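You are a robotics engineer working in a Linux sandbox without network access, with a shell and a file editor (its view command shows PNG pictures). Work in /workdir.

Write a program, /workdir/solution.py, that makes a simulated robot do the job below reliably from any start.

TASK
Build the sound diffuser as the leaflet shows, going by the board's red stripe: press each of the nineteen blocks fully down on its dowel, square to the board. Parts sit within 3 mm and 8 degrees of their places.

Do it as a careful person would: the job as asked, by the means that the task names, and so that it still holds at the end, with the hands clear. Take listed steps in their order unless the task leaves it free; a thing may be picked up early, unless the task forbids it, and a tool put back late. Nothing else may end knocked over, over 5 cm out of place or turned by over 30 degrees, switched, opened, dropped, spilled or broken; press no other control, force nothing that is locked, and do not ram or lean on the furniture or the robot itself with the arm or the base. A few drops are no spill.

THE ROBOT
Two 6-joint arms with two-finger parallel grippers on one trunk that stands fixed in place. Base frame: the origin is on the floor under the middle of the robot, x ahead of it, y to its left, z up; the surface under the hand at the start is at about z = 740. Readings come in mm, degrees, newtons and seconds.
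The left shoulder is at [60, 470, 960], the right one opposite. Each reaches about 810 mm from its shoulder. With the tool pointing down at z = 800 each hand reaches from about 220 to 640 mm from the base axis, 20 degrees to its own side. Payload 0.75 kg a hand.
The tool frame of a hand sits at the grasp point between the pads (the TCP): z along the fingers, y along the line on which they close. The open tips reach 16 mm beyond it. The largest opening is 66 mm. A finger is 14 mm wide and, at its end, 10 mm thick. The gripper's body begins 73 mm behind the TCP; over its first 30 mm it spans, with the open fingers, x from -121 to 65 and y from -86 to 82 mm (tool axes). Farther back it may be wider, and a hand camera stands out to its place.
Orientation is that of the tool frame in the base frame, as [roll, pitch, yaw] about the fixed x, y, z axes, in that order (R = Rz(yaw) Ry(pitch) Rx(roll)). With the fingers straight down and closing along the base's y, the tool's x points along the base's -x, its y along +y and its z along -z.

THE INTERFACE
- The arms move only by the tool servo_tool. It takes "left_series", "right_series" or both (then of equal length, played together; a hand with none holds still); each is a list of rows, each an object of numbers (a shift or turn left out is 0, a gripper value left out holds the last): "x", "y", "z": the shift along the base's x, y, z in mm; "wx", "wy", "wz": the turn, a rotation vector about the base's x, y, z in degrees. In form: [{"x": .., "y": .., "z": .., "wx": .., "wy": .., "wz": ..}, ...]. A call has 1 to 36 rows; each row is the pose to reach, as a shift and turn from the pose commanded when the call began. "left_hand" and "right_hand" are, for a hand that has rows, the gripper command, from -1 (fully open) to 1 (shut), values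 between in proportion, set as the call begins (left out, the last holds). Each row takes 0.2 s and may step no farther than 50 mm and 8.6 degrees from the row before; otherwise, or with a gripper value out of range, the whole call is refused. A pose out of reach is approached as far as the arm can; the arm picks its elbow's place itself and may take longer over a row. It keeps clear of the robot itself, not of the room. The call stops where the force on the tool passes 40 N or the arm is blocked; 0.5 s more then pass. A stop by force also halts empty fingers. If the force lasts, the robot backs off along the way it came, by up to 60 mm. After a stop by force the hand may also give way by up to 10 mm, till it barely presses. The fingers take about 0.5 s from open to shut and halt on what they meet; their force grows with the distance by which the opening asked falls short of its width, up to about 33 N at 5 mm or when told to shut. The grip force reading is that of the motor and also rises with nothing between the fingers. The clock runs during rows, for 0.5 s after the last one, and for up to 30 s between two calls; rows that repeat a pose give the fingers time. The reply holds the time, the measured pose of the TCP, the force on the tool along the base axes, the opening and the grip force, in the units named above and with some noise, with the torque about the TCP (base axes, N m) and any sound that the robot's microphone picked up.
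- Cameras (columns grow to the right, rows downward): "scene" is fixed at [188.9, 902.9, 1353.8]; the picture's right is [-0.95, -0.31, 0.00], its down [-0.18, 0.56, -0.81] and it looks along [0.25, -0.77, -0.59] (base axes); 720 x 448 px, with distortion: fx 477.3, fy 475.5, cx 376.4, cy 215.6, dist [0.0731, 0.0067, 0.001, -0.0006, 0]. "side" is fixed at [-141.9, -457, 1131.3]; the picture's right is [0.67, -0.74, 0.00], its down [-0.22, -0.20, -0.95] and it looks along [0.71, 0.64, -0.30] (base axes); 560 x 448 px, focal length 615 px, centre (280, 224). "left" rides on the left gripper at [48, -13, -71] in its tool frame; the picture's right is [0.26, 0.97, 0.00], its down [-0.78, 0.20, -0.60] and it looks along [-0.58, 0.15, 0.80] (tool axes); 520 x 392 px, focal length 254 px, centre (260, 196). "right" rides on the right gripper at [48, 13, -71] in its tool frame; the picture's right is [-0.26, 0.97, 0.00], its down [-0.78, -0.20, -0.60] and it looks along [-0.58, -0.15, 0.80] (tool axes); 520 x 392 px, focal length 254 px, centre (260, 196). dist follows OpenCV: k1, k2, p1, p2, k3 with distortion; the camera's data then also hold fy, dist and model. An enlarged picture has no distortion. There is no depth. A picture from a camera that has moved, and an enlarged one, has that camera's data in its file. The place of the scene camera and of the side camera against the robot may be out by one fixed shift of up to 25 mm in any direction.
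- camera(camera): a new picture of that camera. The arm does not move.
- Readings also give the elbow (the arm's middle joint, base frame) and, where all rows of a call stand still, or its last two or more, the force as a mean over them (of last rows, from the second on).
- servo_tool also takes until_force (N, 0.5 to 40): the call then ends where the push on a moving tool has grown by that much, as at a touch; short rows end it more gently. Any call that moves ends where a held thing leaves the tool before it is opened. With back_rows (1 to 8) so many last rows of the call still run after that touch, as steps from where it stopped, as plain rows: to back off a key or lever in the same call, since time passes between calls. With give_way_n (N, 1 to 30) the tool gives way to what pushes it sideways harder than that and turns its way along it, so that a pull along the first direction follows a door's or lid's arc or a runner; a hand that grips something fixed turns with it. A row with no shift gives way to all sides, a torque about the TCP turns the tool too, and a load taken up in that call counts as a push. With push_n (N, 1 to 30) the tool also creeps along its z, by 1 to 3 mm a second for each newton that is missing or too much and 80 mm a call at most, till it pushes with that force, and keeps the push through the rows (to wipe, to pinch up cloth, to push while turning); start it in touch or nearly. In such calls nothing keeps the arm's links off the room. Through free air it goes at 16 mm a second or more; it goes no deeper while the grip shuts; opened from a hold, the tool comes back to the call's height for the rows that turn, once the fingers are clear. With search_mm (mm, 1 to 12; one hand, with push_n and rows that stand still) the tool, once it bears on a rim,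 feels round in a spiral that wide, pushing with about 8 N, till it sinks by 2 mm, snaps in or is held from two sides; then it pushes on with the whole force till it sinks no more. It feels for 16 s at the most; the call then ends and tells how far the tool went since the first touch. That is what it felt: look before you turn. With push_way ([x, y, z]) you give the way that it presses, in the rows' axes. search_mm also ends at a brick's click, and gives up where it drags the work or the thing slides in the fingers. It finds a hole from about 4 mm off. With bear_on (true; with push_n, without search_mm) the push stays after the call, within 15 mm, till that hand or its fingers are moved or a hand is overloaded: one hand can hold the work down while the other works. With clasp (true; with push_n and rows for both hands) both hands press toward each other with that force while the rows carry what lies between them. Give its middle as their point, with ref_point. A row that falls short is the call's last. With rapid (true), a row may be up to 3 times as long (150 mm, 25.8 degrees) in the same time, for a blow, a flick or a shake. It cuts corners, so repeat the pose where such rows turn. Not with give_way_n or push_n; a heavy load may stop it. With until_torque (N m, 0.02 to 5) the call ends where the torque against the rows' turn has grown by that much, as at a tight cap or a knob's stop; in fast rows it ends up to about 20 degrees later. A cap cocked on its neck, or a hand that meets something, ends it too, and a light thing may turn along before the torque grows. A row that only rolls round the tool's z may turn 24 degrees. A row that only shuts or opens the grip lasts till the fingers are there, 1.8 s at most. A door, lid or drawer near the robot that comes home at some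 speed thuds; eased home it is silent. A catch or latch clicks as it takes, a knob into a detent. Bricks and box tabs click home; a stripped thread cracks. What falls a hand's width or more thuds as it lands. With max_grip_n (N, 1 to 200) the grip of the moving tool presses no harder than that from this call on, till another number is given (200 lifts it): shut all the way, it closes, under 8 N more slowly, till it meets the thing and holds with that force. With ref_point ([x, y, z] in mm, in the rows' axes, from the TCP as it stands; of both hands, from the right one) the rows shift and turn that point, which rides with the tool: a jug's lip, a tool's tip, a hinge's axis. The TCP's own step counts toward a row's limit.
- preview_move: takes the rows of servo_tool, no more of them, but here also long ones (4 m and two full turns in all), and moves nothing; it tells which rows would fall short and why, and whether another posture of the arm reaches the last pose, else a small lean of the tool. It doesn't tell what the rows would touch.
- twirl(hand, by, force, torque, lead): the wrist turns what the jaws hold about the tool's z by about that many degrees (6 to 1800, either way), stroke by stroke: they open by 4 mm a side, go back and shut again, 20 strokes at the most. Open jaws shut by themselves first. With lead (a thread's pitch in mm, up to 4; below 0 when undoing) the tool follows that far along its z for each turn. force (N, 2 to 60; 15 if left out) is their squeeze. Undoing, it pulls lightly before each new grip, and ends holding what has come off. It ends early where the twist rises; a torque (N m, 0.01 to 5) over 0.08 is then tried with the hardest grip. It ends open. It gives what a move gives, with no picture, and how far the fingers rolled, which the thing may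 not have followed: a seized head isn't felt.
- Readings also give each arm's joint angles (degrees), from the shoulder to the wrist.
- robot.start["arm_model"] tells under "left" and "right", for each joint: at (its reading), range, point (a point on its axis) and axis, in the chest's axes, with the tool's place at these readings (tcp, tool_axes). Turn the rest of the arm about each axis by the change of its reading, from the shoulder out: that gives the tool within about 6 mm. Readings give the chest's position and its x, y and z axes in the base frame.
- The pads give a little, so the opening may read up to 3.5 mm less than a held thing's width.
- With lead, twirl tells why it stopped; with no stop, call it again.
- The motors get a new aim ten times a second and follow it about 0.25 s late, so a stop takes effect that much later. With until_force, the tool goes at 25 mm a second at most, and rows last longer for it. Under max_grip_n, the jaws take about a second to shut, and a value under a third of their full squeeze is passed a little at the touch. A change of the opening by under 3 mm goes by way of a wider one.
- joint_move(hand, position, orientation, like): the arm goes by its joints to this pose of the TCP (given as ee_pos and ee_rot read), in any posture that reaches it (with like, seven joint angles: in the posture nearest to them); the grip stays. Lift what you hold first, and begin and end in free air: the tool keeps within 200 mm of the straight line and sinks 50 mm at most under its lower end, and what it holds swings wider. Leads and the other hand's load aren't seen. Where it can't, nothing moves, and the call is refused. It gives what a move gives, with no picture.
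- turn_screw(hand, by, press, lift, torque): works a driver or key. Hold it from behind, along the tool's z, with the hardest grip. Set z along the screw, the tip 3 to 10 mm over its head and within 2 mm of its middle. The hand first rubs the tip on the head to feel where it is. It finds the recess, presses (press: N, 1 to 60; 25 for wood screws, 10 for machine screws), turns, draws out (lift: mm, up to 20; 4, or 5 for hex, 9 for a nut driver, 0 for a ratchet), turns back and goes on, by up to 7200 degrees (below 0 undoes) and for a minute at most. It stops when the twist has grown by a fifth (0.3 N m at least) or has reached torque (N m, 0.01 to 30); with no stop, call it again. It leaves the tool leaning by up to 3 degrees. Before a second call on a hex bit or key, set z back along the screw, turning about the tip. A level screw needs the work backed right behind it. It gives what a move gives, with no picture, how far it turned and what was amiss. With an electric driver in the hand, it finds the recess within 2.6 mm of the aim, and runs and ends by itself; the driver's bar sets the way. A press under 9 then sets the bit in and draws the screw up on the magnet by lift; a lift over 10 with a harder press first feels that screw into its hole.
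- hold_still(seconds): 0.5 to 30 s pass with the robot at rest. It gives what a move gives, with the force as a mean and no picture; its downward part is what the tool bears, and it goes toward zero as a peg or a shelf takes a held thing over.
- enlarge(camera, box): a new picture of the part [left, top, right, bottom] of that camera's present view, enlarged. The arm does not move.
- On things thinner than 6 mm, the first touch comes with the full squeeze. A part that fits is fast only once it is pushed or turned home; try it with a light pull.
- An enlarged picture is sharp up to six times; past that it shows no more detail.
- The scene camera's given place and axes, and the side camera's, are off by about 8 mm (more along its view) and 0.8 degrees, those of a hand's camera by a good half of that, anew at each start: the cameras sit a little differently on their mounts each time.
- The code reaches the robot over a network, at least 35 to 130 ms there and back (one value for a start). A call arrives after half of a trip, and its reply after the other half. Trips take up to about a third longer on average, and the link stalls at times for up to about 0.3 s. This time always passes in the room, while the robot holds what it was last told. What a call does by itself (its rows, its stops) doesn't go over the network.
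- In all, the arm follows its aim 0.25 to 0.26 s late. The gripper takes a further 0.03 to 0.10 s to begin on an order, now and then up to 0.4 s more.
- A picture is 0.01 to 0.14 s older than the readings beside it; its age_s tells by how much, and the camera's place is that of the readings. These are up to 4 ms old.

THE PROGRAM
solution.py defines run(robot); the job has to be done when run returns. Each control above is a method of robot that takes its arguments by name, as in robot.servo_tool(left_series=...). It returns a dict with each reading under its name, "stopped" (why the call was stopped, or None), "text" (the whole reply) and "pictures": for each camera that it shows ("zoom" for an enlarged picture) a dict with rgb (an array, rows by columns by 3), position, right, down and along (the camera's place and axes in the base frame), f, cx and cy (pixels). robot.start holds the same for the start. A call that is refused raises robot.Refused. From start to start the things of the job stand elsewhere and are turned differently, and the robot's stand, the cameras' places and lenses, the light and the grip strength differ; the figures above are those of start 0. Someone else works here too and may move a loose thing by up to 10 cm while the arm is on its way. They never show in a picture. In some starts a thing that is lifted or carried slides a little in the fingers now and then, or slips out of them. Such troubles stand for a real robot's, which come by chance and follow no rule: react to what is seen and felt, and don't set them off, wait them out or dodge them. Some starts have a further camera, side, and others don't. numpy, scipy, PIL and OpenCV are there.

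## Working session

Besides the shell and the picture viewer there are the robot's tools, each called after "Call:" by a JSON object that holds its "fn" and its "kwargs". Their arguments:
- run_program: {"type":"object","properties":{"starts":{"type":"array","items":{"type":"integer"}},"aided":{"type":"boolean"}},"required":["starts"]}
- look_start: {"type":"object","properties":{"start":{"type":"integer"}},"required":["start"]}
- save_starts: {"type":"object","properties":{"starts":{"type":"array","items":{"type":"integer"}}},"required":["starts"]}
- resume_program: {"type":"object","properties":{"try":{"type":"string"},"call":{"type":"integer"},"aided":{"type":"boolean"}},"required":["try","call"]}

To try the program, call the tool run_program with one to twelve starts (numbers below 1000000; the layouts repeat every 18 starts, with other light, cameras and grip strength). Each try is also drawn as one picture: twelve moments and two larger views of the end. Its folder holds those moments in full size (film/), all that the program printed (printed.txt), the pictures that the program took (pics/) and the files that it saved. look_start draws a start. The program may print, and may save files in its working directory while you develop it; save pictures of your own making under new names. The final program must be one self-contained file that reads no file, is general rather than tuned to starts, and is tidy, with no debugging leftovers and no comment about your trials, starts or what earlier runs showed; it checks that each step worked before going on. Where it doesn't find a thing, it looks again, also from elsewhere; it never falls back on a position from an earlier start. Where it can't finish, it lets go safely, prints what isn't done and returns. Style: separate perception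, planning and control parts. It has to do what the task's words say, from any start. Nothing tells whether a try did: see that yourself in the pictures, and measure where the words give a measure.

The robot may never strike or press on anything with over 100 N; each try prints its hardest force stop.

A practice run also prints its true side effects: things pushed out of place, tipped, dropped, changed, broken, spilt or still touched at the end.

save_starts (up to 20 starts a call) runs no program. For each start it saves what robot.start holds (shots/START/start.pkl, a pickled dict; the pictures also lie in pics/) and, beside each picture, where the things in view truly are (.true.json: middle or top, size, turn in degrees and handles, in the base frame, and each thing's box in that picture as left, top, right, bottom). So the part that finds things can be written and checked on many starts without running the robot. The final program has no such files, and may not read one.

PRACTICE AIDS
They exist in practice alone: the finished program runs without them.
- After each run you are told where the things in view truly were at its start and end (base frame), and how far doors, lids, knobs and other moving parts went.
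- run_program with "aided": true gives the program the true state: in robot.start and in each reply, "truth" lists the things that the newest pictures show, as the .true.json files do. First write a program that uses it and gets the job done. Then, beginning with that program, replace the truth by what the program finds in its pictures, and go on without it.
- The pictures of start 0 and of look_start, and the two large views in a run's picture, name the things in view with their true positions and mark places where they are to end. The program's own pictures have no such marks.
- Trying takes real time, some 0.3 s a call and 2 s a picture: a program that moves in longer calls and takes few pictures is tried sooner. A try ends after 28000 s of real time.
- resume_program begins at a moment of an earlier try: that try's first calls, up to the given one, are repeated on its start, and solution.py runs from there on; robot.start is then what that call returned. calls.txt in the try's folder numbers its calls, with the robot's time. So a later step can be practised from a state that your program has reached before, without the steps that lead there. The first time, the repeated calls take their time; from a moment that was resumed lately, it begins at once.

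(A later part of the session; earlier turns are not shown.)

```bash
    def _take_in(self, block, fit):
        """One block too many is a known one that has been moved, if one is near and unseen."""
        def distance(other):
            return np.linalg.norm(other.middle - block.middle)

        twins = [other for other in self.loose
                 if other.colour == block.colour and fit.share(other) < 0.55 and distance(other) < 140]
        if self.lacking(block.colour) <= 0 and twins:
            self.remove(min(twins, key=distance))
        self.add_loose(block)

    def _note_table(self, view):
        """Notes where the table shows bare, and where something that is not of the kit."""
        grid = grid_of(WORK_X, WORK_Y, TABLE_Z)
        pixels = view.project(grid)
        steep = np.linalg.norm(grid[..., :2] - view.eye[:2], axis=2) < 1.3 * (view.eye[2] - TABLE_Z)
        seen = (sample(cv2.erode(view.past(self.things), disc(3)), pixels) > 0.9) & steep
        bare = cv2.morphologyEx(sample(view.colours["table"], pixels), cv2.MORPH_OPEN, disc(3)) > 0.9
        self.bare |= seen & bare
        self.strange |= seen & ~bare
E
```

```text
(no output)
```

```bash
cd /workdir && ls -la . src dev runs && wc -l src/*.py && cat src/a_head.py src/b_shapes.py
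```

```text
.:
total 84
drwxr-xr-x 10 agent agent  4096 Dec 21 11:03 .
drwxr-xr-x 22 root  root   4096 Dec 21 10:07 ..
drwxr-xr-x  2 agent agent  4096 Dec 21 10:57 dev
drwxr-xr-x  3 agent agent  4096 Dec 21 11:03 old
drwxr-xr-x  2 agent agent  4096 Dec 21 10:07 pics
drwxr-xr-x 15 agent agent  4096 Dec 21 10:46 runs
drwxr-xr-x 20 agent agent  4096 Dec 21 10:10 shots
-rw-r--r--  1 agent agent 40280 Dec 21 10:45 solution.py
drwxr-xr-x  2 agent agent  4096 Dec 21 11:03 src
drwxr-xr-x  3 agent agent  4096 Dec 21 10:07 start0
-rw-r--r--  1 agent agent   413 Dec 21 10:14 tile.py
drwxr-xr-x  2 agent agent  4096 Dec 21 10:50 v

dev:
total 616
drwxr-xr-x  2 agent agent   4096 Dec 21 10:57 .
drwxr-xr-x 10 agent agent   4096 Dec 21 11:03 ..
-rw-r--r--  1 agent agent   2726 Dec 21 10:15 e1.py
-rw-r--r--  1 agent agent   1493 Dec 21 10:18 e2.py
-rw-r--r--  1 agent agent   1964 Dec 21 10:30 e3.py
-rw-r--r--  1 agent agent   4582 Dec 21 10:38 e4.py
-rw-r--r--  1 agent agent   2156 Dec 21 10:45 e5.py
-rw-r--r--  1 agent agent 512190 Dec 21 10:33 err.pkl
-rw-r--r--  1 agent agent   1423 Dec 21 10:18 h1.py
-rw-r--r--  1 agent agent   1281 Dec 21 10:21 kin_check.py
-rw-r--r--  1 agent agent   1799 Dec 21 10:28 lib.py
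-rw-r--r--  1 agent agent   4079 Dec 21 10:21 meas_board.py
-rw-r--r--  1 agent agent   4341 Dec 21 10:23 meas_finger.py
-rw-r--r--  1 agent agent    371 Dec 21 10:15 rec.py
-rw-r--r--  1 agent agent  11905 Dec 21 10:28 startposes.pkl
-rw-r--r--  1 agent agent    842 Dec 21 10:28 t1.py
-rw-r--r--  1 agent agent   2004 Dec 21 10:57 t10.py
-rw-r--r--  1 agent agent   1221 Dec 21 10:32 t2.py
-rw-r--r--  1 agent agent   2206 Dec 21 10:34 t3.py
-rw-r--r--  1 agent agent   1031 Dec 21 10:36 t4.py
-rw-r--r--  1 agent agent    777 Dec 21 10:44 t5.py
-rw-r--r--  1 agent agent    871 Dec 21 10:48 t6.py
-rw-r--r--  1 agent agent   1825 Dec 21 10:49 t7.py
-rw-r--r--  1 agent agent    798 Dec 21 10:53 t8.py
-rw-r--r--  1 agent agent   1168 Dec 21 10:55 t9.py

runs:
total 60
drwxr-xr-x 15 agent agent 4096 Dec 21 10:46 .
drwxr-xr-x 10 agent agent 4096 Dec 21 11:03 ..
drwxr-xr-x  4 agent agent 4096 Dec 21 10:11 002_start0
drwxr-xr-x  4 agent agent 4096 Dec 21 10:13 003_start0
drwxr-xr-x  4 agent agent 4096 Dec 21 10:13 003_start1
drwxr-xr-x  4 agent agent 4096 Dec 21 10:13 003_start11
drwxr-xr-x  4 agent agent 4096 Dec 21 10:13 003_start2
drwxr-xr-x  4 agent agent 4096 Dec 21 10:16 004_start2
drwxr-xr-x  4 agent agent 4096 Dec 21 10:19 005_start2
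drwxr-xr-x  4 agent agent 4096 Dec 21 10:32 006_start3
drwxr-xr-x  4 agent agent 4096 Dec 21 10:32 006_start8
drwxr-xr-x  4 agent agent 4096 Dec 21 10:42 007_start5
drwxr-xr-x  4 agent agent 4096 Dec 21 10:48 008_start21
drwxr-xr-x  4 agent agent 4096 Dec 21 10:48 008_start40
drwxr-xr-x  4 agent agent 4096 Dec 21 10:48 008_start5

src:
total 84
drwxr-xr-x  2 agent agent  4096 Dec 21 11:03 .
drwxr-xr-x 10 agent agent  4096 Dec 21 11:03 ..
-rw-r--r--  1 agent agent  4267 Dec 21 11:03 a_head.py
-rw-r--r--  1 agent agent  8766 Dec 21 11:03 b_shapes.py
-rw-r--r--  1 agent agent 17136 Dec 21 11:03 c_percept.py
-rw-r--r--  1 agent agent  9824 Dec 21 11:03 d_find.py
-rw-r--r--  1 agent agent 12037 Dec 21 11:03 e_map.py
-rw-r--r--  1 agent agent  3158 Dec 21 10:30 f_kin.py
-rw-r--r--  1 agent agent  6778 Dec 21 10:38 h_control.py
  129 src/a_head.py
  220 src/b_shapes.py
  336 src/c_percept.py
  194 src/d_find.py
  263 src/e_map.py
   63 src/f_kin.py
  138 src/h_control.py
 1343 total
"""Builds the sound diffuser: nineteen blocks pressed onto the dowels of a board.

The parts of this file, in order: geometry, the kit and the hand as shapes,
perception, planning, control, and the job itself.
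Lengths are in mm; angles are in radians unless a name or a comment says degrees.
"""
import itertools
from dataclasses import dataclass
from functools import cached_property, lru_cache

import cv2
import numpy as np
from scipy.spatial.transform import Rotation

DEG = np.pi / 180
QUARTER = np.pi / 2


# ======================================================================================
# Geometry: poses are 4 x 4 matrices; a twist is a shift and a rotation vector
# ======================================================================================

def pose_of(rotation=None, position=None):
    pose = np.eye(4)
    if rotation is not None:
        pose[:3, :3] = rotation
    if position is not None:
        pose[:3, 3] = position
    return pose


def rotation_of(vector):
    return cv2.Rodrigues(np.asarray(vector, float))[0]


def vector_of(rotation):
    return Rotation.from_matrix(rotation).as_rotvec()


def turned(x=0.0, y=0.0, z=0.0):
    return pose_of(rotation_of([x, y, z]))


def shifted(x=0.0, y=0.0, z=0.0):
    return pose_of(position=[x, y, z])


def inverse(pose):
    return pose_of(pose[:3, :3].T, -pose[:3, :3].T @ pose[:3, 3])


def carry(pose, points):
    return np.asarray(points, float) @ pose[:3, :3].T + pose[:3, 3]


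def nudged(pose, twist):
    """The pose shifted along the outer axes and turned about its own origin."""
    return pose_of(rotation_of(twist[3:]) @ pose[:3, :3], pose[:3, 3] + twist[:3])


def twist_between(start, end):
    return np.r_[end[:3, 3] - start[:3, 3], vector_of(end[:3, :3] @ start[:3, :3].T)]


def yaw_of(pose):
    return np.arctan2(pose[1, 0], pose[0, 0])


def wrapped(angle, period=2 * np.pi):
    return (angle + period / 2) % period - period / 2


def unit(vectors):
    return vectors / np.maximum(np.linalg.norm(vectors, axis=-1, keepdims=True), 1e-9)


def spread(shift=0.0, lift=0.0, tilt=0.0, yaw=0.0):
    """Standard deviations of a pose: sideways, up, tilt (degrees) and yaw (degrees)."""
    return np.maximum([shift, shift, lift, tilt * DEG, tilt * DEG, yaw * DEG],
                      [1e-3, 1e-3, 1e-3, 1e-5, 1e-5, 1e-5])


CORNER_SIGNS = np.array(list(itertools.product((-1, 1), repeat=3)), float)


def box_corners(low, high):
    low, high = np.asarray(low, float), np.asarray(high, float)
    return (low + high) / 2 + CORNER_SIGNS * (high - low) / 2


def planes_of(corners):
    """The six faces (outward normal, offset) of a solid with corners ordered as a box's."""
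    planes = []
    for axis, side in itertools.product(range(3), (-1, 1)):
        face = corners[CORNER_SIGNS[:, axis] == side]
        normal = unit(np.cross(face[3] - face[0], face[2] - face[1]))
        normal *= np.sign(normal @ (face.mean(0) - corners.mean(0)))
        planes.append(np.r_[normal, (face @ normal).max()])
    return np.array(planes)


def carry_planes(pose, planes):
    normals = planes[..., :3] @ pose[:3, :3].T
    return np.concatenate([normals, (planes[..., 3] + normals @ pose[:3, 3])[..., None]], -1)


def blocked(eye, points, solids, margin):
    """For each point and each convex solid: does the solid stand in the line of sight?"""
    room = solids[..., 3] + margin - solids[..., :3] @ eye
    rate = np.einsum("nk,mfk->nmf", points - eye, solids[..., :3])
    share = room / np.where(np.abs(rate) < 1e-9, 1e-9, rate)
    enter = np.where(rate < 0, share, 0.0).max(-1)
    leave = np.where(rate >= 0, share, 1.0).min(-1)
    return np.maximum(enter, 0.0) < np.minimum(leave, 1.0)



def gap_between(points, boxes):
    """The least distance from the points to the boxes; negative where one is inside."""
    if len(boxes) == 0:
        return np.inf
    beyond = (points @ boxes[..., :3].reshape(-1, 3).T).reshape(len(points), -1, 6) - boxes[..., 3]
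    outside = np.sqrt((np.maximum(beyond, 0) ** 2).sum(2))
    return float((outside + np.minimum(beyond.max(2), 0)).min())


def grid_of(xs, ys, height):
    """Points on a level plane, as an array of len(ys) x len(xs) x 3."""
    return np.stack(np.meshgrid(xs, ys, [float(height)]), -1)[:, :, 0]


# ======================================================================================
# Shapes of the kit and of the hand
# ======================================================================================

TABLE_Z = 740.0
SIDE = 34.0
HEIGHTS = {"white": 25.0, "yellow": 50.0, "blue": 75.0, "black": 100.0}   # the leaflet's order
COUNTS = {"white": 5, "yellow": 5, "blue": 5, "black": 4}

BOARD_HALF = np.array([100.0, 104.0])     # the stripe lies along the board's -y edge
BOARD_TOP = 18.0
STRIPE_HALF, STRIPE_Y = np.array([60.0, 5.0]), -96.5
PITCH, GRID_Y = 36.0, 4.0
DOWEL_RADIUS, DOWEL_LENGTH = 4.0, 13.0
CELLS = tuple(itertools.product(range(-2, 3), repeat=2))

CARD_HALF_WIDTH, CARD_HEIGHT, CARD_LEAN = 210.5, 305.0, 60 * DEG
PRINT_MIDDLE, PRINT_SCALE = np.array([129.2, 65.2]), 0.5    # the card's view from above

TIP_Z = 16.0
FULL_OPENING = 66.0


def cell_centre(cell):
    """A cell is (column, row), both from -2 to 2; row -2 lies at the stripe."""
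    return np.array([cell[0] * PITCH, cell[1] * PITCH + GRID_Y])


def seat_pose(cell, colour):
    """Where a block of that colour sits on the board when it is fully down."""
    return shifted(*cell_centre(cell), BOARD_TOP + HEIGHTS[colour] / 2)


@dataclass
class Shape:
    """Points on a thing's edges, and the boxes that it is made of."""
    points: np.ndarray      # N x 3
    tangents: np.ndarray    # N x 3
    normals: np.ndarray     # N x 2 x 3: the two faces that meet there
    spans: np.ndarray       # N x 2 x 3: the way across each of these faces
    owner: np.ndarray       # N: the box that each point lies on
    corners: np.ndarray     # M x 8 x 3

    def __post_init__(self):
        self.solids = np.array([planes_of(box) for box in self.corners])


def box_edges(low, high, spacing):
    """Rows of (point, tangent, normals, spans, owner) along the twelve edges of a box."""
    low, high = np.asarray(low, float), np.asarray(high, float)
    size, axes, rows = high - low, np.eye(3), []
    for along, a, b in ((0, 1, 2), (1, 2, 0), (2, 0, 1)):
        count = max(2, int(round(size[along] / spacing)))
        for sa, sb, k in itertools.product((-1, 1), (-1, 1), range(count)):
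            step = (k + 1) / (count + 1) - 0.5
            point = (low + high) / 2 + size * (axes[along] * step + (axes[a] * sa + axes[b] * sb) / 2)
            rows.append((point, axes[along], [axes[a] * sa, axes[b] * sb],
                         [-axes[b] * sb * size, -axes[a] * sa * size], 0))
    return rows


def drawn_edges(line, height, spacing, owner=0):
    """Such rows along a line that is drawn on the top of a box."""
    rows = []
    for start, end in zip(line, line[1:]):
        start, end = np.r_[start, height], np.r_[end, height]
        count = max(1, int(np.linalg.norm(end - start) / spacing))
        rows += [(start + (end - start) * (k + 0.5) / count, unit(end - start),
                  [(0, 0, 1.0)] * 2, np.zeros((2, 3)), owner) for k in range(count)]
    return rows


def rectangle(middle, half):
    """A closed line whose last side is the one at -y."""
    return middle + np.array([(1, -1), (1, 1), (-1, 1), (-1, -1), (1, -1)]) * half


def shape_of(rows, boxes):
    return Shape(*map(np.array, zip(*rows)), np.array([box_corners(*box) for box in boxes]))


@lru_cache(maxsize=None)
def board_shape(bare_dowels=()):
    """The board with its stripe, and with dowels in the given cells."""
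    slab = [*-BOARD_HALF, 0], [*BOARD_HALF, BOARD_TOP]
    rows = box_edges(*slab, 6.0) + drawn_edges(rectangle((0, STRIPE_Y), STRIPE_HALF)[:4], BOARD_TOP, 5.0)
    boxes, top = [slab], BOARD_TOP + DOWEL_LENGTH
    angles = np.arange(11) * np.pi / 5
    for cell in bare_dowels:
        middle = cell_centre(cell)
        rim = middle + DOWEL_RADIUS * np.c_[np.cos(angles), np.sin(angles)]
        rows += drawn_edges(rim, top - 0.5, 5.0, len(boxes))
        boxes.append(([*middle - DOWEL_RADIUS, BOARD_TOP], [*middle + DOWEL_RADIUS, top]))
    return shape_of(rows, boxes)


@lru_cache(maxsize=None)
def leaflet_shape():
    """The card about the middle of its lower edge: x to the reader's right, y up the page."""
    half = np.array([CARD_HALF_WIDTH, CARD_HEIGHT / 2])
    rows = drawn_edges(rectangle((0, half[1]), half), 0.0, 16.0)
    rows += drawn_edges(rectangle(PRINT_MIDDLE, BOARD_HALF * PRINT_SCALE), 0.0, 6.0)
    return shape_of(rows, [([-half[0], 0, -2], [half[0], CARD_HEIGHT, 0])])


def block_half(colour):
    return np.array([SIDE, SIDE, HEIGHTS[colour]]) / 2


@lru_cache(maxsize=None)
def block_shape(colour):
    """A block about its middle, with the hole facing -z."""
    box = -block_half(colour), block_half(colour)
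    return shape_of(box_edges(*box, 3.8), [box])


def blade_section(depth):
    """A finger's half width and its inner and outer face, that far behind the tip."""
    return 5.06 + 0.25 * depth, 0.48 + 0.05 * depth, 1.97 + 0.31 * depth


def finger_solids(opening):
    """What the fingers hide from the hand's camera, in the tool frame."""
    pieces = []
    for side in (-1, 1):
        blade = []
        for sx, sy, sz in CORNER_SIGNS:
            depth = 0.0 if sz > 0 else 85.0
            half, inner, outer = blade_section(depth)
            blade.append([sx * half, opening / 2 + (outer if sy > 0 else inner), TIP_Z - depth])
        root = box_corners([-27, opening / 2 + 2, -80], [27, opening / 2 + 27, -42])
        pieces += [np.array(blade) * [1, side, 1], root * [1, side, 1]]
    return np.array([planes_of(piece) for piece in pieces])


def finger_outline(opening):
    """The fingers' outline as their camera sees it: points, tangents and the way inward."""
    def far(depth, side):
        half, inner, _ = blade_section(depth)
        return np.array([-half, side * (opening / 2 + inner), TIP_Z - depth])

    def near(depth, side):
        half, _, outer = blade_section(depth)
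        return np.array([half, side * (opening / 2 + outer), TIP_Z - depth])

    rows = []
    for side in (-1, 1):
        for depth in np.arange(1.5, 36.0):
            rows.append((far(depth, side), unit(far(1, side) - far(0, side)), (1, 0, 0)))
            rows.append((near(depth, side), unit(near(1, side) - near(0, side)), (-1, 0, 0)))
        for share in np.linspace(-0.7, 0.7, 8):
            rows.append((far(0, side) * [share, 1, 1], (1, 0, 0), (0, 0, -1)))
    return [np.array(column, float) for column in zip(*rows)]


def box_skin(low, high, spacing):
    """Points all over the surface of a box."""
    lines = [np.linspace(a, b, int((b - a) / spacing) + 2) for a, b in zip(low, high)]
    points = np.array(list(itertools.product(*lines)))
    return points[(np.isclose(points, low) | np.isclose(points, high)).any(1)]


@lru_cache(maxsize=None)
def hand_skin(opening):
    """Points on the outside of the hand, in the tool frame."""
    finger = []
    for depth in np.arange(0.0, 58.0, 6.0):
        half, _, outer = blade_section(depth)
        finger += [(x, opening / 2 + y, TIP_Z - depth)
                   for x in np.linspace(-1, 1, 5) * max(half, 7) for y in (0, max(outer, 7))]
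    finger = np.r_[finger, box_skin([-27, opening / 2 + 2, -73], [27, opening / 2 + 27, -42], 14)]
    rail = box_skin([-27, -86, -100], [27, 86, -73], 16)
    camera = box_skin([27, -34, -110], [67, 34, -64], 18)
    bracket = box_skin([-121, -40, -125], [-27, 40, -80], 20)
    wrist = box_skin([-45, -45, -230], [45, 45, -100], 35)
    return np.concatenate([finger, finger * [1, -1, 1], rail, camera, bracket, wrist])


class Thing:
    """A rigid thing. Its pose is given in its parent's frame, or else in the map's."""

    size = 6    # numbers in a correction of its pose

    def __init__(self, shape, pose, colour=None, parent=None):
        self.shape, self.pose, self.colour, self.parent = shape, pose, colour, parent

    def adjust(self, twist):
        self.pose = nudged(self.pose, twist)

    @property
    def placed(self):
        """The pose in the map."""
        return self.pose if self.parent is None else self.parent.pose @ self.pose

    @property
    def middle(self):
        return self.placed[:3, 3]

    @property
    def corners(self):
        return carry(self.placed, self.shape.corners[0])

    @property
    def solids(self):
        return carry_planes(self.placed, self.shape.solids)


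def new_block(colour, pose, parent=None):
    return Thing(block_shape(colour), pose, colour, parent)


def top_face(block):
    """Sixteen points spread over the face of a block that looks up."""
    pose, half = block.placed, block_half(block.colour)
    up = np.abs(pose[2, :3]).argmax()
    points = np.insert(np.array(list(itertools.product(np.linspace(-0.7, 0.7, 4), repeat=2))),
                       up, np.sign(pose[2, up]), axis=1)
    return carry(pose, points * half)
```

```bash
cd /workdir && cat src/c_percept.py src/d_find.py
```

```text
# ======================================================================================
# Perception: pictures, and fitting shapes to their edges
# ======================================================================================

EDGE_CONTRAST = 0.06
EDGE_BINS = 12
NO_SOLIDS = np.zeros((0, 6, 4))


def sample(image, pixels, method=cv2.INTER_LINEAR):
    """The image's values at an array of (column, row) places; zero outside."""
    flat = np.clip(pixels, -1e4, 1e4).reshape(-1, 2).astype(np.float32)
    width = 1024
    grid = np.zeros((len(flat) // width + 1, width, 2), np.float32)
    grid.reshape(-1, 2)[:len(flat)] = flat
    values = cv2.remap(image, grid, None, method).reshape(-1, *image.shape[2:])
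    return values[:len(flat)].reshape(*pixels.shape[:-1], *image.shape[2:])


def saturated(contrast):
    contrast = np.maximum(contrast, 0)
    return contrast ** 2 / (contrast ** 2 + EDGE_CONTRAST ** 2)


def disc(radius):
    return cv2.getStructuringElement(cv2.MORPH_ELLIPSE, (2 * radius + 1,) * 2)


class View:
    """A picture, with its camera's pose as reported and as now believed."""

    def __init__(self, picture):
        self.rgb = picture["rgb"][..., :3].astype(np.float32)
        self.f = picture["f"]
        self.centre = np.array([picture["cx"], picture["cy"]]) - 0.5
        self.size = np.array(self.rgb.shape[1::-1])
        axes = np.c_[picture["right"], picture["down"], picture["along"]]
        self.reported = pose_of(Rotation.from_matrix(axes).as_matrix(), picture["position"])
        self.pose = self.reported
        self.riders = NO_SOLIDS      # solids that ride with the camera, in its own frame
        self.grey = None             # the table's colour as this camera sees it
        self.smooth = cv2.GaussianBlur(self.rgb, (0, 0), 0.7)
        self.slopes = [cv2.Scharr(self.smooth, cv2.CV_32F, 1 - k, k) / 32 for k in (0, 1)]
        self.level = cv2.GaussianBlur(self.rgb.max(2), (0, 0), 4.0) + 25
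        self._edge_maps = {}

    @property
    def eye(self):
        return self.pose[:3, 3]

    def project(self, points):
        local = (points - self.eye) @ self.pose[:3, :3]
        return local[..., :2] / np.maximum(local[..., 2:], 1.0) * self.f + self.centre

    def inside(self, pixels, border=3):
        return ((pixels > border) & (pixels < self.size - 1 - border)).all(-1)

    def across(self, points, tangents):
        """The pixels of edge points, and the unit steps across the edges there."""
        pixels = self.project(points)
        along = unit(self.project(points + 0.1 * tangents) - pixels)
        return pixels, along[..., ::-1] * [1, -1]

    def shows(self, points, things=()):
        """Which points lie in the picture with nothing in front of them."""
        solids = np.concatenate([carry_planes(self.pose, self.riders)] + [t.solids for t in things])
        hidden = blocked(self.eye, points + 3 * unit(self.eye - points), solids, 0.0).any(1)
        return self.inside(self.project(points)) & ~hidden

    @cached_property
    def past_riders(self):
        """A mask of the pixels that the fingers and their load leave free."""
        grid = np.stack(np.meshgrid(*[np.arange(0, n, 4) + 1.5 for n in self.size]), -1)
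        rays = np.c_[(grid.reshape(-1, 2) - self.centre) / self.f, np.ones(grid.size // 2)] * 400
        free = ~blocked(np.zeros(3), rays, self.riders, 1.5).any(1).reshape(grid.shape[:2])
        return cv2.resize(free.astype(np.float32), tuple(map(int, self.size)))

    def past(self, things):
        """A mask of the pixels that neither the riders nor these things cover."""
        mask = self.past_riders.copy()
        for thing in things:
            pixels = self.project(thing.corners)
            if np.abs(pixels).max() < 3000:
                cv2.fillConvexPoly(mask, cv2.convexHull(np.round(pixels).astype(np.int32)), 0.0)
        return mask

    @cached_property
    def colours(self):
        """A mask for each colour of the kit, and one for the bare table."""
        tint = cv2.GaussianBlur(self.smooth, (0, 0), 0.8) / self.grey.astype(np.float32)
        red, green, blue = np.maximum(tint, 0.02).transpose(2, 0, 1)
        light, green, blue = tint.max(2), green / red, blue / red
        width = int(min(60 * self.f / max(self.eye[2] - TABLE_Z - 25, 50), 200))
        around = cv2.morphologyEx(np.maximum(light, 0.8), cv2.MORPH_OPEN, np.ones((width, width), np.uint8))
        masks = {
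            "white": (light > 1.1 * around) & (blue > 0.78) & (blue < 0.99),
            "yellow": (blue < 0.43) & (green > 0.58) & (light > 0.35),
            "blue": (blue > 1.4) & (light > 0.25),
            "black": (light < 0.68) & (blue > 0.72) & (blue < 1.35),
            "red": (green < 0.52) & (light > 0.45),
            "brown": (blue > 0.38) & (blue < 0.7) & (green > 0.6) & (green < 0.82),
            "table": (light > 0.55) & (light < 1.4) & (blue > 0.91) & (blue < 1.12) & (green > 0.94),
        }
        return {name: mask.astype(np.float32) for name, mask in masks.items()}

    def edge_maps(self, blur):
        """For each direction, how strong an edge lies at or near each pixel."""
        if blur not in self._edge_maps:
            dx, dy = self.slopes
            xx, xy, yy = [(a * b).sum(2) for a, b in ((dx, dx), (dx, dy), (dy, dy))]
            maps = []
            for angle in np.arange(EDGE_BINS) * np.pi / EDGE_BINS:
                c, s = float(np.cos(angle)), float(np.sin(angle))
                normal = np.maximum(c * c * xx + 2 * c * s * xy + s * s * yy, 0)
                other = np.maximum(xx + yy - normal, 0)
                strength = saturated((np.sqrt(normal) - 1.5 * np.sqrt(other)) / self.level)
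                maps.append(cv2.GaussianBlur(cv2.dilate(strength, disc(blur)), (0, 0), 0.6 * blur))
            self._edge_maps[blur] = np.array(maps)
        return self._edge_maps[blur]

    def edge_strength(self, pixels, normals, blur):
        bins = np.round(np.arctan2(normals[..., 1], normals[..., 0]) / np.pi * EDGE_BINS).astype(int)
        at = np.clip(np.round(pixels), 0, self.size - 1).astype(int)
        return self.edge_maps(blur)[bins % EDGE_BINS, at[..., 1], at[..., 0]]

    def edge_peaks(self, pixels, normals, reach):
        """Along each normal: the offsets of the picture's edges, and their strengths."""
        steps = np.arange(-reach - 0.5, reach + 0.6, 0.5)
        line = pixels[:, None] + normals[:, None] * steps[None, :, None]
        dx, dy = [sample(slope, line, cv2.INTER_CUBIC) for slope in self.slopes]
        nx, ny = normals[:, 0, None, None], normals[:, 1, None, None]
        slope = np.linalg.norm(dx * nx + dy * ny, axis=2)
        skew = np.linalg.norm(dy * nx - dx * ny, axis=2)
        before, here, after = slope[:, :-2], slope[:, 1:-1], slope[:, 2:]
        peak = (here >= before) & (here > after)
        fine = (after - before) / np.maximum(2 * (2 * here - before - after), 1e-6)
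        contrast = (here - 1.5 * skew[:, 1:-1]) / sample(self.level, line[:, 1:-1]).clip(25)
        return steps[1:-1] + 0.5 * np.clip(fine, -1, 1), np.where(peak, contrast, 0.0)


@dataclass
class Edges:
    """The edge points of some things that a view should show."""
    thing: np.ndarray       # for each point, the index of its thing
    local: np.ndarray
    tangents: np.ndarray

    def in_map(self, things):
        poses = np.array([thing.placed for thing in things])[self.thing]
        turn = poses[:, :3, :3]
        return (np.einsum("nij,nj->ni", turn, self.local) + poses[:, :3, 3],
                np.einsum("nij,nj->ni", turn, self.tangents))


def facing_edges(view, thing):
    """Which of a thing's edge points face the camera and stand clear of its other edges."""
    shape, pose = thing.shape, thing.placed
    facing = np.einsum("nfk,nk->nf", shape.normals, carry(inverse(pose), view.eye) - shape.points) > 0
    points = carry(pose, shape.points)
    pixels, normals = view.across(points, shape.tangents @ pose[:3, :3].T)
    opposite = view.project(points[:, None] + shape.spans @ pose[:3, :3].T)
    narrow = np.abs(np.einsum("nfk,nk->nf", opposite - pixels[:, None], normals)) < 3.0
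    crowded = (narrow & shape.spans.any(2)).any(1) & facing.all(1)
    return facing.any(1) & ~crowded


def visible_edges(view, things, others=(), framed=True):
    """Unless framed, neither the picture's border nor the riders hide anything."""
    solids = [thing.solids for thing in (*things, *others)]
    first = np.cumsum([0] + [len(group) for group in solids])
    solids = np.concatenate(solids + [carry_planes(view.pose, view.riders)] * framed)
    index, local, tangents = [], [], []
    for k, thing in enumerate(things):
        points = carry(thing.placed, thing.shape.points)
        chosen = np.flatnonzero(facing_edges(view, thing) & (view.inside(view.project(points)) | (not framed)))
        near = points[chosen] + 2.5 * unit(view.eye - points[chosen])
        hidden = blocked(view.eye, near, solids, 0.6)
        hidden[np.arange(len(chosen)), first[k] + thing.shape.owner[chosen]] = False
        chosen = chosen[~hidden.any(1)]
        index.append(np.full(len(chosen), k))
        local.append(thing.shape.points[chosen])
        tangents.append(thing.shape.tangents[chosen])
    return Edges(*map(np.concatenate, (index, local, tangents)))


def pixel_gradients(view, points, normals):
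    """How far each pixel moves along its normal as its point moves in the map."""
    local = (points - view.eye) @ view.pose[:3, :3]
    depth = np.maximum(local[:, 2:], 1.0)
    inward = -(normals * local[:, :2]).sum(1, keepdims=True) / depth
    return (np.c_[normals, inward] * view.f / depth) @ view.pose[:3, :3].T


def twist_columns(gradients, points, origin):
    return np.c_[gradients, np.cross(points - origin, gradients)]


def edge_jacobian(view, things, edges, points, normals):
    gradients = pixel_gradients(view, points, normals)
    matrix = np.zeros((len(points), 6 + 6 * len(things)))
    matrix[:, :6] = -twist_columns(gradients, points, view.eye)
    for k, thing in enumerate(things):
        mine = edges.thing == k
        columns = twist_columns(gradients[mine], points[mine], thing.middle)
        if thing.parent is not None:
            columns = columns @ np.kron(np.eye(2), thing.parent.pose[:3, :3])
            if thing.parent in things:
                p = things.index(thing.parent)
                matrix[mine, 6 * p + 6:6 * p + 12] = twist_columns(
                    gradients[mine], points[mine], thing.parent.middle)
        matrix[mine, 6 * k + 6:6 * k + 12] = columns
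    return matrix


@dataclass
class Fit:
    """How well a fit came out: for each thing, the edge points sought and found."""
    sought: dict
    found: dict
    step: np.ndarray            # the camera's twist from its prior pose, then each thing's
    covariance: np.ndarray

    def count(self, *things):
        return sum(self.sought.get(thing, 0) for thing in things)

    def share(self, *things):
        return sum(self.found.get(thing, 0) for thing in things) / max(self.count(*things), 1)


def refine(view, things, covariance, others=(), reaches=(7, 4, 2), priors=None):
    """Moves the camera and the things, as far as the covariance allows, till their edges match."""
    def from_priors():
        poses = [view.pose] + [thing.pose for thing in things]
        return np.concatenate([twist_between(prior, now) for prior, now in zip(priors, poses)])

    priors = priors or [view.pose] + [thing.pose for thing in things]
    firmness = np.linalg.inv(covariance)
    for reach in reaches:
        edges = visible_edges(view, things, others)
        start, normals = view.across(*edges.in_map(things))
        offsets, contrasts = view.edge_peaks(start, normals, reach)
        appeal = saturated(contrasts) * np.sqrt(np.clip(contrasts, 0, 0.25))
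        rows = np.arange(len(start))
        for width in np.geomspace(reach * 0.7, max(reach * 0.3, 0.7), 4):
            points, _ = edges.in_map(things)
            gaps = offsets - ((view.project(points) - start) * normals).sum(1)[:, None]
            best = (appeal * np.exp(-0.5 * (gaps / width) ** 2)).argmax(1)
            gap, strength = gaps[rows, best], saturated(contrasts[rows, best])
            weight = np.sqrt(strength) / (1 + (gap / width) ** 2) / (0.7 * width)
            matrix = edge_jacobian(view, things, edges, points, normals) * weight[:, None]
            normal = matrix.T @ matrix + firmness
            step = np.linalg.solve(normal, matrix.T @ (gap * weight) - firmness @ from_priors())
            view.pose = nudged(view.pose, step[:6])
            for thing, twist in zip(things, step[6:].reshape(-1, 6)):
                thing.adjust(twist)
    hits = (np.abs(gap) < 1.0) * np.minimum(2 * strength, 1)
    return Fit(dict(zip(things, np.bincount(edges.thing, minlength=len(things)))),
               dict(zip(things, np.bincount(edges.thing, hits, minlength=len(things)))),
               from_priors(), np.linalg.inv(normal))


def refine_one(view, thing, sigma, others=(), reaches=(5, 3, 2), camera_sigma=spread()):
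    return refine(view, [thing], np.diag(np.r_[camera_sigma, sigma] ** 2), others, reaches)


def best_shift(view, things, reach, blur):
    """The shift in pixels that lays the things best on their edges and colours, and its score."""
    edges = visible_edges(view, things)
    if len(edges.thing) == 0:
        return np.zeros(2), 0.0
    pixels, normals = view.across(*edges.in_map(things))
    thinning = len(pixels) // 300 + 1
    steps = np.arange(-(reach // blur), reach // blur + 1) * blur
    shifts = np.stack(np.meshgrid(steps, steps), -1).reshape(-1, 1, 2)
    scores = view.edge_strength(pixels[::thinning] + shifts, normals[::thinning], blur).mean(1)
    faces = [(thing.colour, top_face(thing)) for thing in things if thing.colour]
    matches = [sample(view.colours[colour], view.project(face[::3]) + shifts).mean(1)
               for colour, face in faces if view.shows(face, things).mean() > 0.7]
    scores += np.sum(matches, 0) / (len(matches) + 4)
    scores *= 1 - 0.1 * (shifts[:, 0] ** 2).sum(1) / reach ** 2
    return shifts[scores.argmax(), 0], scores.max()


def aim_camera(view, things, doubt):
    """Turns the believed camera, by up to so many degrees, till the known things match."""
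    start, tries = view.pose, []
    blur = 2 if doubt < 4 else 3
    for roll in np.arange(-(doubt // 2), doubt // 2 + 1) * 1.5 * DEG:
        view.pose = start @ turned(z=roll)
        shift, score = best_shift(view, things, int(doubt * DEG * view.f), blur)
        tries.append((score - 0.1 * abs(roll), view.pose @ turned(x=shift[1] / view.f, y=-shift[0] / view.f)))
    view.pose = max(tries, key=lambda entry: entry[0])[1]


def search(view, things, turns, places, blur, free):
    """Gives the first thing the turn and the place at which the things' edges match best."""
    root, middle, best = things[0], places.mean(0), (0.0, things[0].pose)
    for turn in turns:
        root.pose = shifted(*middle) @ turn
        points, tangents = visible_edges(view, things, framed=False).in_map(things)
        thinning = len(points) // 110 + 1
        pixels, normals = view.across(points[::thinning] + (places - middle)[:, None], tangents[::thinning])
        seen = sample(free, pixels) > 0.5
        scores = (view.edge_strength(pixels, normals, blur) * seen).sum(1)
        scores /= np.maximum(seen.sum(1), 0.6 * seen.shape[1] + 1)
        if scores.max() > best[0]:
            best = scores.max(), shifted(*places[scores.argmax()]) @ turn
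    score, root.pose = best
    return score


def calibrate_mount(view, nominal, opening):
    """The camera's true pose in the tool frame, from the outline of the fingers, and its merit."""
    points, tangents, inward = finger_outline(opening)
    brightness = cv2.GaussianBlur(np.clip(view.rgb.max(2), 30, 110), (0, 0), 1.5)
    believed, view.pose = view.pose, nominal
    steps = np.arange(-15, 15.1, 1.5)
    shifts = np.array([s for s in itertools.product(steps, repeat=3) if np.linalg.norm(s) < 17])
    outer, inner = [sample(brightness, view.project(points + way * inward - shifts[:, None]))
                    for way in (-1.5, 1.5)]
    view.pose = nudged(nominal, np.r_[shifts[(outer - inner).mean(1).argmax()], 0, 0, 0])
    firmness = 1 / spread(5, 5, 0.4, 0.4)
    for reach in (6, 4, 3, 2, 2):
        pixels, normals = view.across(points, tangents)
        offsets, contrasts = view.edge_peaks(pixels, normals, reach)
        best = contrasts.argmax(1)
        gap, contrast = offsets[np.arange(len(best)), best], contrasts.max(1)
        weight = (contrast > 0.12) * view.inside(pixels) / (1 + (3 * gap / reach) ** 2) / (0.4 * reach)
        matrix = -twist_columns(pixel_gradients(view, points, normals), points, view.eye) * weight[:, None]
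        pull = twist_between(view.pose, nominal) * firmness ** 2
        step = np.linalg.solve(matrix.T @ matrix + np.diag(firmness ** 2), matrix.T @ (gap * weight) + pull)
        view.pose = nudged(view.pose, step)
    mount, view.pose = view.pose, believed
    return mount, float(((contrast > 0.12) & (np.abs(gap) < 1.2)).mean())


# ======================================================================================
# Perception: finding the kit and reading the leaflet
# ======================================================================================

STEP = 2.5
WORK_X, WORK_Y = np.arange(200.0, 780.0, STEP), np.arange(-480.0, 780.0, STEP)
ON_TABLE = spread(0, 0.15, 0.1, 0)
STANDING, LYING = np.eye(4), turned(y=QUARTER)


def yaw_turns(first, last, step, lie=STANDING):
    """A lie turned about the vertical; the three numbers are in degrees."""
    return [turned(z=yaw * DEG) @ lie for yaw in np.arange(first, last, step)]


def table_grey(view):
    """The middling colour of what is grey in the middle of the work area."""
    pixels = view.project(grid_of(np.arange(320, 600, 8), np.arange(-250, 550, 8), TABLE_Z))
    colours = sample(view.smooth, pixels)[sample(view.past_riders, pixels) > 0.9]
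    return np.median(colours[np.ptp(colours, axis=1) < 0.35 * colours.max(1)], axis=0)


def patches(view, mask, height, width):
    """Lays a mask on a level; gives the places of its patches that are so wide, nearest first."""
    grid = grid_of(WORK_X, WORK_Y, height)
    fill = cv2.blur(sample(mask, view.project(grid)), (int(width / STEP),) * 2)
    steep = np.linalg.norm(grid[..., :2] - view.eye[:2], axis=2) < 1.8 * (view.eye[2] - height)
    count, labels = cv2.connectedComponents(((fill > 0.88) & steep).astype(np.uint8))
    groups = [grid[labels == k] for k in range(1, count)]
    return sorted(groups, key=lambda places: np.linalg.norm(places.mean(0) - view.eye))


def find_board(view, camera_sigma):
    """The board, by its red stripe. The believed camera is levelled on it."""
    believed = view.pose
    for places in patches(view, view.colours["red"] * view.past_riders, TABLE_Z + BOARD_TOP, 5):
        middle = places.mean(0)
        way = np.linalg.svd(places - middle, full_matrices=False)[2][0]
        if not 50 < np.ptp(places @ way) < 150:
            continue
        poses = [shifted(*middle) @ turned(z=np.arctan2(*way[1::-1] * sign)) @ shifted(y=-STRIPE_Y)
                 for sign in (-1, 1)]
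        wood = grid_of(np.arange(-80, 81, 20), np.arange(-80, 81, 20), 0)
        pose = max(poses, key=lambda p: sample(view.colours["brown"], view.project(carry(p, wood))).sum())
        board, yaw = Thing(board_shape(), pose), yaw_of(pose) / DEG
        near = carry(pose, grid_of(np.arange(-40, 41, 2.5), np.arange(-9, 10, 3), -BOARD_TOP)).reshape(-1, 3)
        search(view, [board], yaw_turns(yaw - 6, yaw + 7, 2), near, 4, view.past_riders)
        fit = refine_one(view, board, ON_TABLE + spread(50, yaw=20), (), (14, 9, 5, 3, 2), camera_sigma)
        if fit.count(board) > 60 and fit.share(board) > 0.65:
            return board
        view.pose = believed
    return None


def follow_board(view, board, seated, others):
    """Finds a board that has been shifted, with all that sits on it; tells whether it did."""
    before, things = board.pose, [board] + seated
    yaw, steps = yaw_of(before) / DEG, np.arange(-120, 121, 5.0)
    near = (board.middle + grid_of(steps, steps, 0)).reshape(-1, 3)
    for turns, blur in ((yaw_turns(yaw - 30, yaw + 31, 3), 5), (None, 2)):
        if turns is None:
            turns = [turn @ pose_of(board.pose[:3, :3]) for turn in yaw_turns(-3, 3.1, 1)]
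            near = (board.middle + grid_of(steps / 15, steps / 15, 0)[::3, ::3]).reshape(-1, 3)
        search(view, things, turns, near, blur, view.past(others))
    sigmas = np.concatenate([spread(), ON_TABLE + spread(8, yaw=4)] + [spread()] * len(seated))
    fit = refine(view, things, np.diag(sigmas ** 2), others)
    if fit.count(*things) > 80 and fit.share(*things) > 0.65:
        return True
    board.pose = before
    return False


def find_leaflet(view, board, others):
    """The card that stands near the board and faces the robot."""
    lean = turned(x=CARD_LEAN)
    card = Thing(leaflet_shape(), lean)
    places = grid_of(np.arange(90, 330, 7), np.arange(-220, 221, 7), 1).reshape(-1, 3) + board.middle
    panel = [*PRINT_MIDDLE, 0] + grid_of(np.arange(-40, 41, 20), np.arange(-40, 41, 20), 0).reshape(-1, 3)
    free = view.past(others)
    printed = free * sum(view.colours[name] for name in ("yellow", "blue", "brown"))
    tries = []
    for turn in yaw_turns(-126, -53, 4, lean):
        likely = places[sample(printed, view.project(places[:, None] + carry(turn, panel))).mean(1) > 0.4]
        if len(likely):
            tries.append((search(view, [card], [turn], likely, 4, free), card.pose))
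    for _, card.pose in sorted(tries, key=lambda entry: -entry[0])[:3]:
        fit = refine_one(view, card, spread(10, 1, 0.7, 4), others, (8, 5, 3, 2))
        if fit.count(card) > 70 and fit.share(card) > 0.72:
            return card
    return None


def colour_share(view, block, others):
    """How much of a block's top is in sight, and how much of that has the block's colour."""
    face = top_face(block)
    seen = view.shows(face, others)
    return seen.mean(), sample(view.colours[block.colour], view.project(face))[seen].sum() / max(seen.sum(), 1)


def stands_free(block, others):
    core = carry(block.placed, box_skin(3 - block_half(block.colour), block_half(block.colour) - 3, 12))
    return gap_between(core, np.concatenate([NO_SOLIDS] + [thing.solids for thing in others])) > 0


def block_merit(view, block, others):
    """Fits a supposed block; gives the share of its edges that are there, or 0 if it is unlikely."""
    fit = refine_one(view, block, ON_TABLE + spread(4, yaw=6), others)
    whole = facing_edges(view, block).sum()
    seen, coloured = colour_share(view, block, others)
    likely = fit.count(block) > 0.55 * whole and seen > 0.6 and coloured > 0.8 and stands_free(block, others)
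    return fit.share(block) * likely


def find_blocks(view, colour, lie, known):
    """Blocks of one colour that rest on the table in one lie and are not known yet."""
    height = np.abs(lie[2, :3]) @ block_half(colour)
    turns = yaw_turns(0, 90 if lie is STANDING else 180, 6, lie)
    blur = 2 if view.eye[2] - TABLE_Z > 250 else 3
    found, tried = [], [np.full(3, np.inf)]
    while True:
        others = known + found
        free = view.past([thing for thing in others if thing.colour])
        count = len(tried)
        for places in patches(view, view.colours[colour] * free, TABLE_Z + 2 * height, 18):
            places = places - [0, 0, height]
            places = places[np.linalg.norm(places[:, None] - tried, axis=2).min(1) > 14]
            if not 3 < len(places) < 1500:
                continue
            block = new_block(colour, lie)
            if search(view, [block], turns, places[::len(places) // 500 + 1], blur, free) < 0.5:
                tried += list(places[::4])
                continue
            tried.append(block.middle)
            if block_merit(view, block, others) > 0.68:
                found.append(block)
                break
        if len(tried) == count or len(tried) > 1500:
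            return found


def fit_load(view, mount, load):
    """Finds how a block lies in the fingers, also if it has slid; gives the share that matches."""
    believed, view.pose, before = view.pose, mount, load.pose
    sigma = np.array([3, 1, 4, 1.5 * DEG, 4 * DEG, 1.5 * DEG])
    tries = [(refine_one(view, load, sigma, (), (9, 5, 3, 2)).share(load), load.pose)]
    if tries[0][0] < 0.85:
        slides = np.array([(x, 0, z) for x in np.arange(-14, 14.1, 1.0) for z in np.arange(-14, 24, 1.5)])
        for pitch in np.arange(-40, 41, 4) * DEG:
            pose = turned(y=pitch) @ before
            score = search(view, [load], [pose_of(pose[:3, :3])], pose[:3, 3] + slides, 3, view.past_riders)
            tries.append((score, load.pose))
        starts, tries = sorted(tries[1:], key=lambda entry: -entry[0])[:3], tries[:1]
        for _, load.pose in starts:
            tries.append((refine_one(view, load, sigma).share(load) - 0.05, load.pose))
    share, load.pose = max(tries, key=lambda entry: entry[0])
    view.pose = believed
    return share


def printed_colour(tint):
    """The colour of a square on the card, given as a share of the paper's; None for bare board."""
    light, blue = tint.max(), tint[2] / tint[0]
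    if blue > 1.45:
        return "blue"
    if light > 0.6:
        return "yellow" if blue < 0.6 else "white"
    return None if blue < 0.76 else "black"


def plan_points(card, points):
    """Where points of the board's plane lie in the card's view from above."""
    flat = PRINT_MIDDLE + PRINT_SCALE * np.asarray(points, float)
    return carry(card.pose, np.c_[flat, np.zeros(len(flat))])


def read_plan(view, card, others):
    """The colour for each cell, as the card's view from above shows it; None if unreadable."""
    def colour_at(points, turn=np.eye(2)):
        points = plan_points(card, np.asarray(points) @ turn.T)
        colours = sample(view.smooth, view.project(points))[view.shows(points, others)]
        return np.median(colours, axis=0) if 2 * len(colours) >= len(points) else np.full(3, np.nan)

    paper = colour_at([(x, y) for x in (-120, 120) for y in range(-90, 91, 20)])
    turns = [turned(z=k * QUARTER)[:2, :2] for k in range(4)]
    stripes = np.array([colour_at([(x, STRIPE_Y) for x in range(-50, 51, 10)], turn) for turn in turns])
    patch = np.array(list(itertools.product((-7, 0, 7), repeat=2)))
    turn = turns[np.nan_to_num(stripes[:, 0] / stripes[:, 1]).argmax()]
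    tints = np.array([colour_at(cell_centre(cell) + patch, turn) for cell in CELLS]) / paper
    if np.isnan(tints).any() or np.isnan(stripes).any():
        return None
    plan = {cell: colour for cell, colour in zip(CELLS, map(printed_colour, tints)) if colour}
    return plan if all(list(plan.values()).count(c) == n for c, n in COUNTS.items()) else None
```

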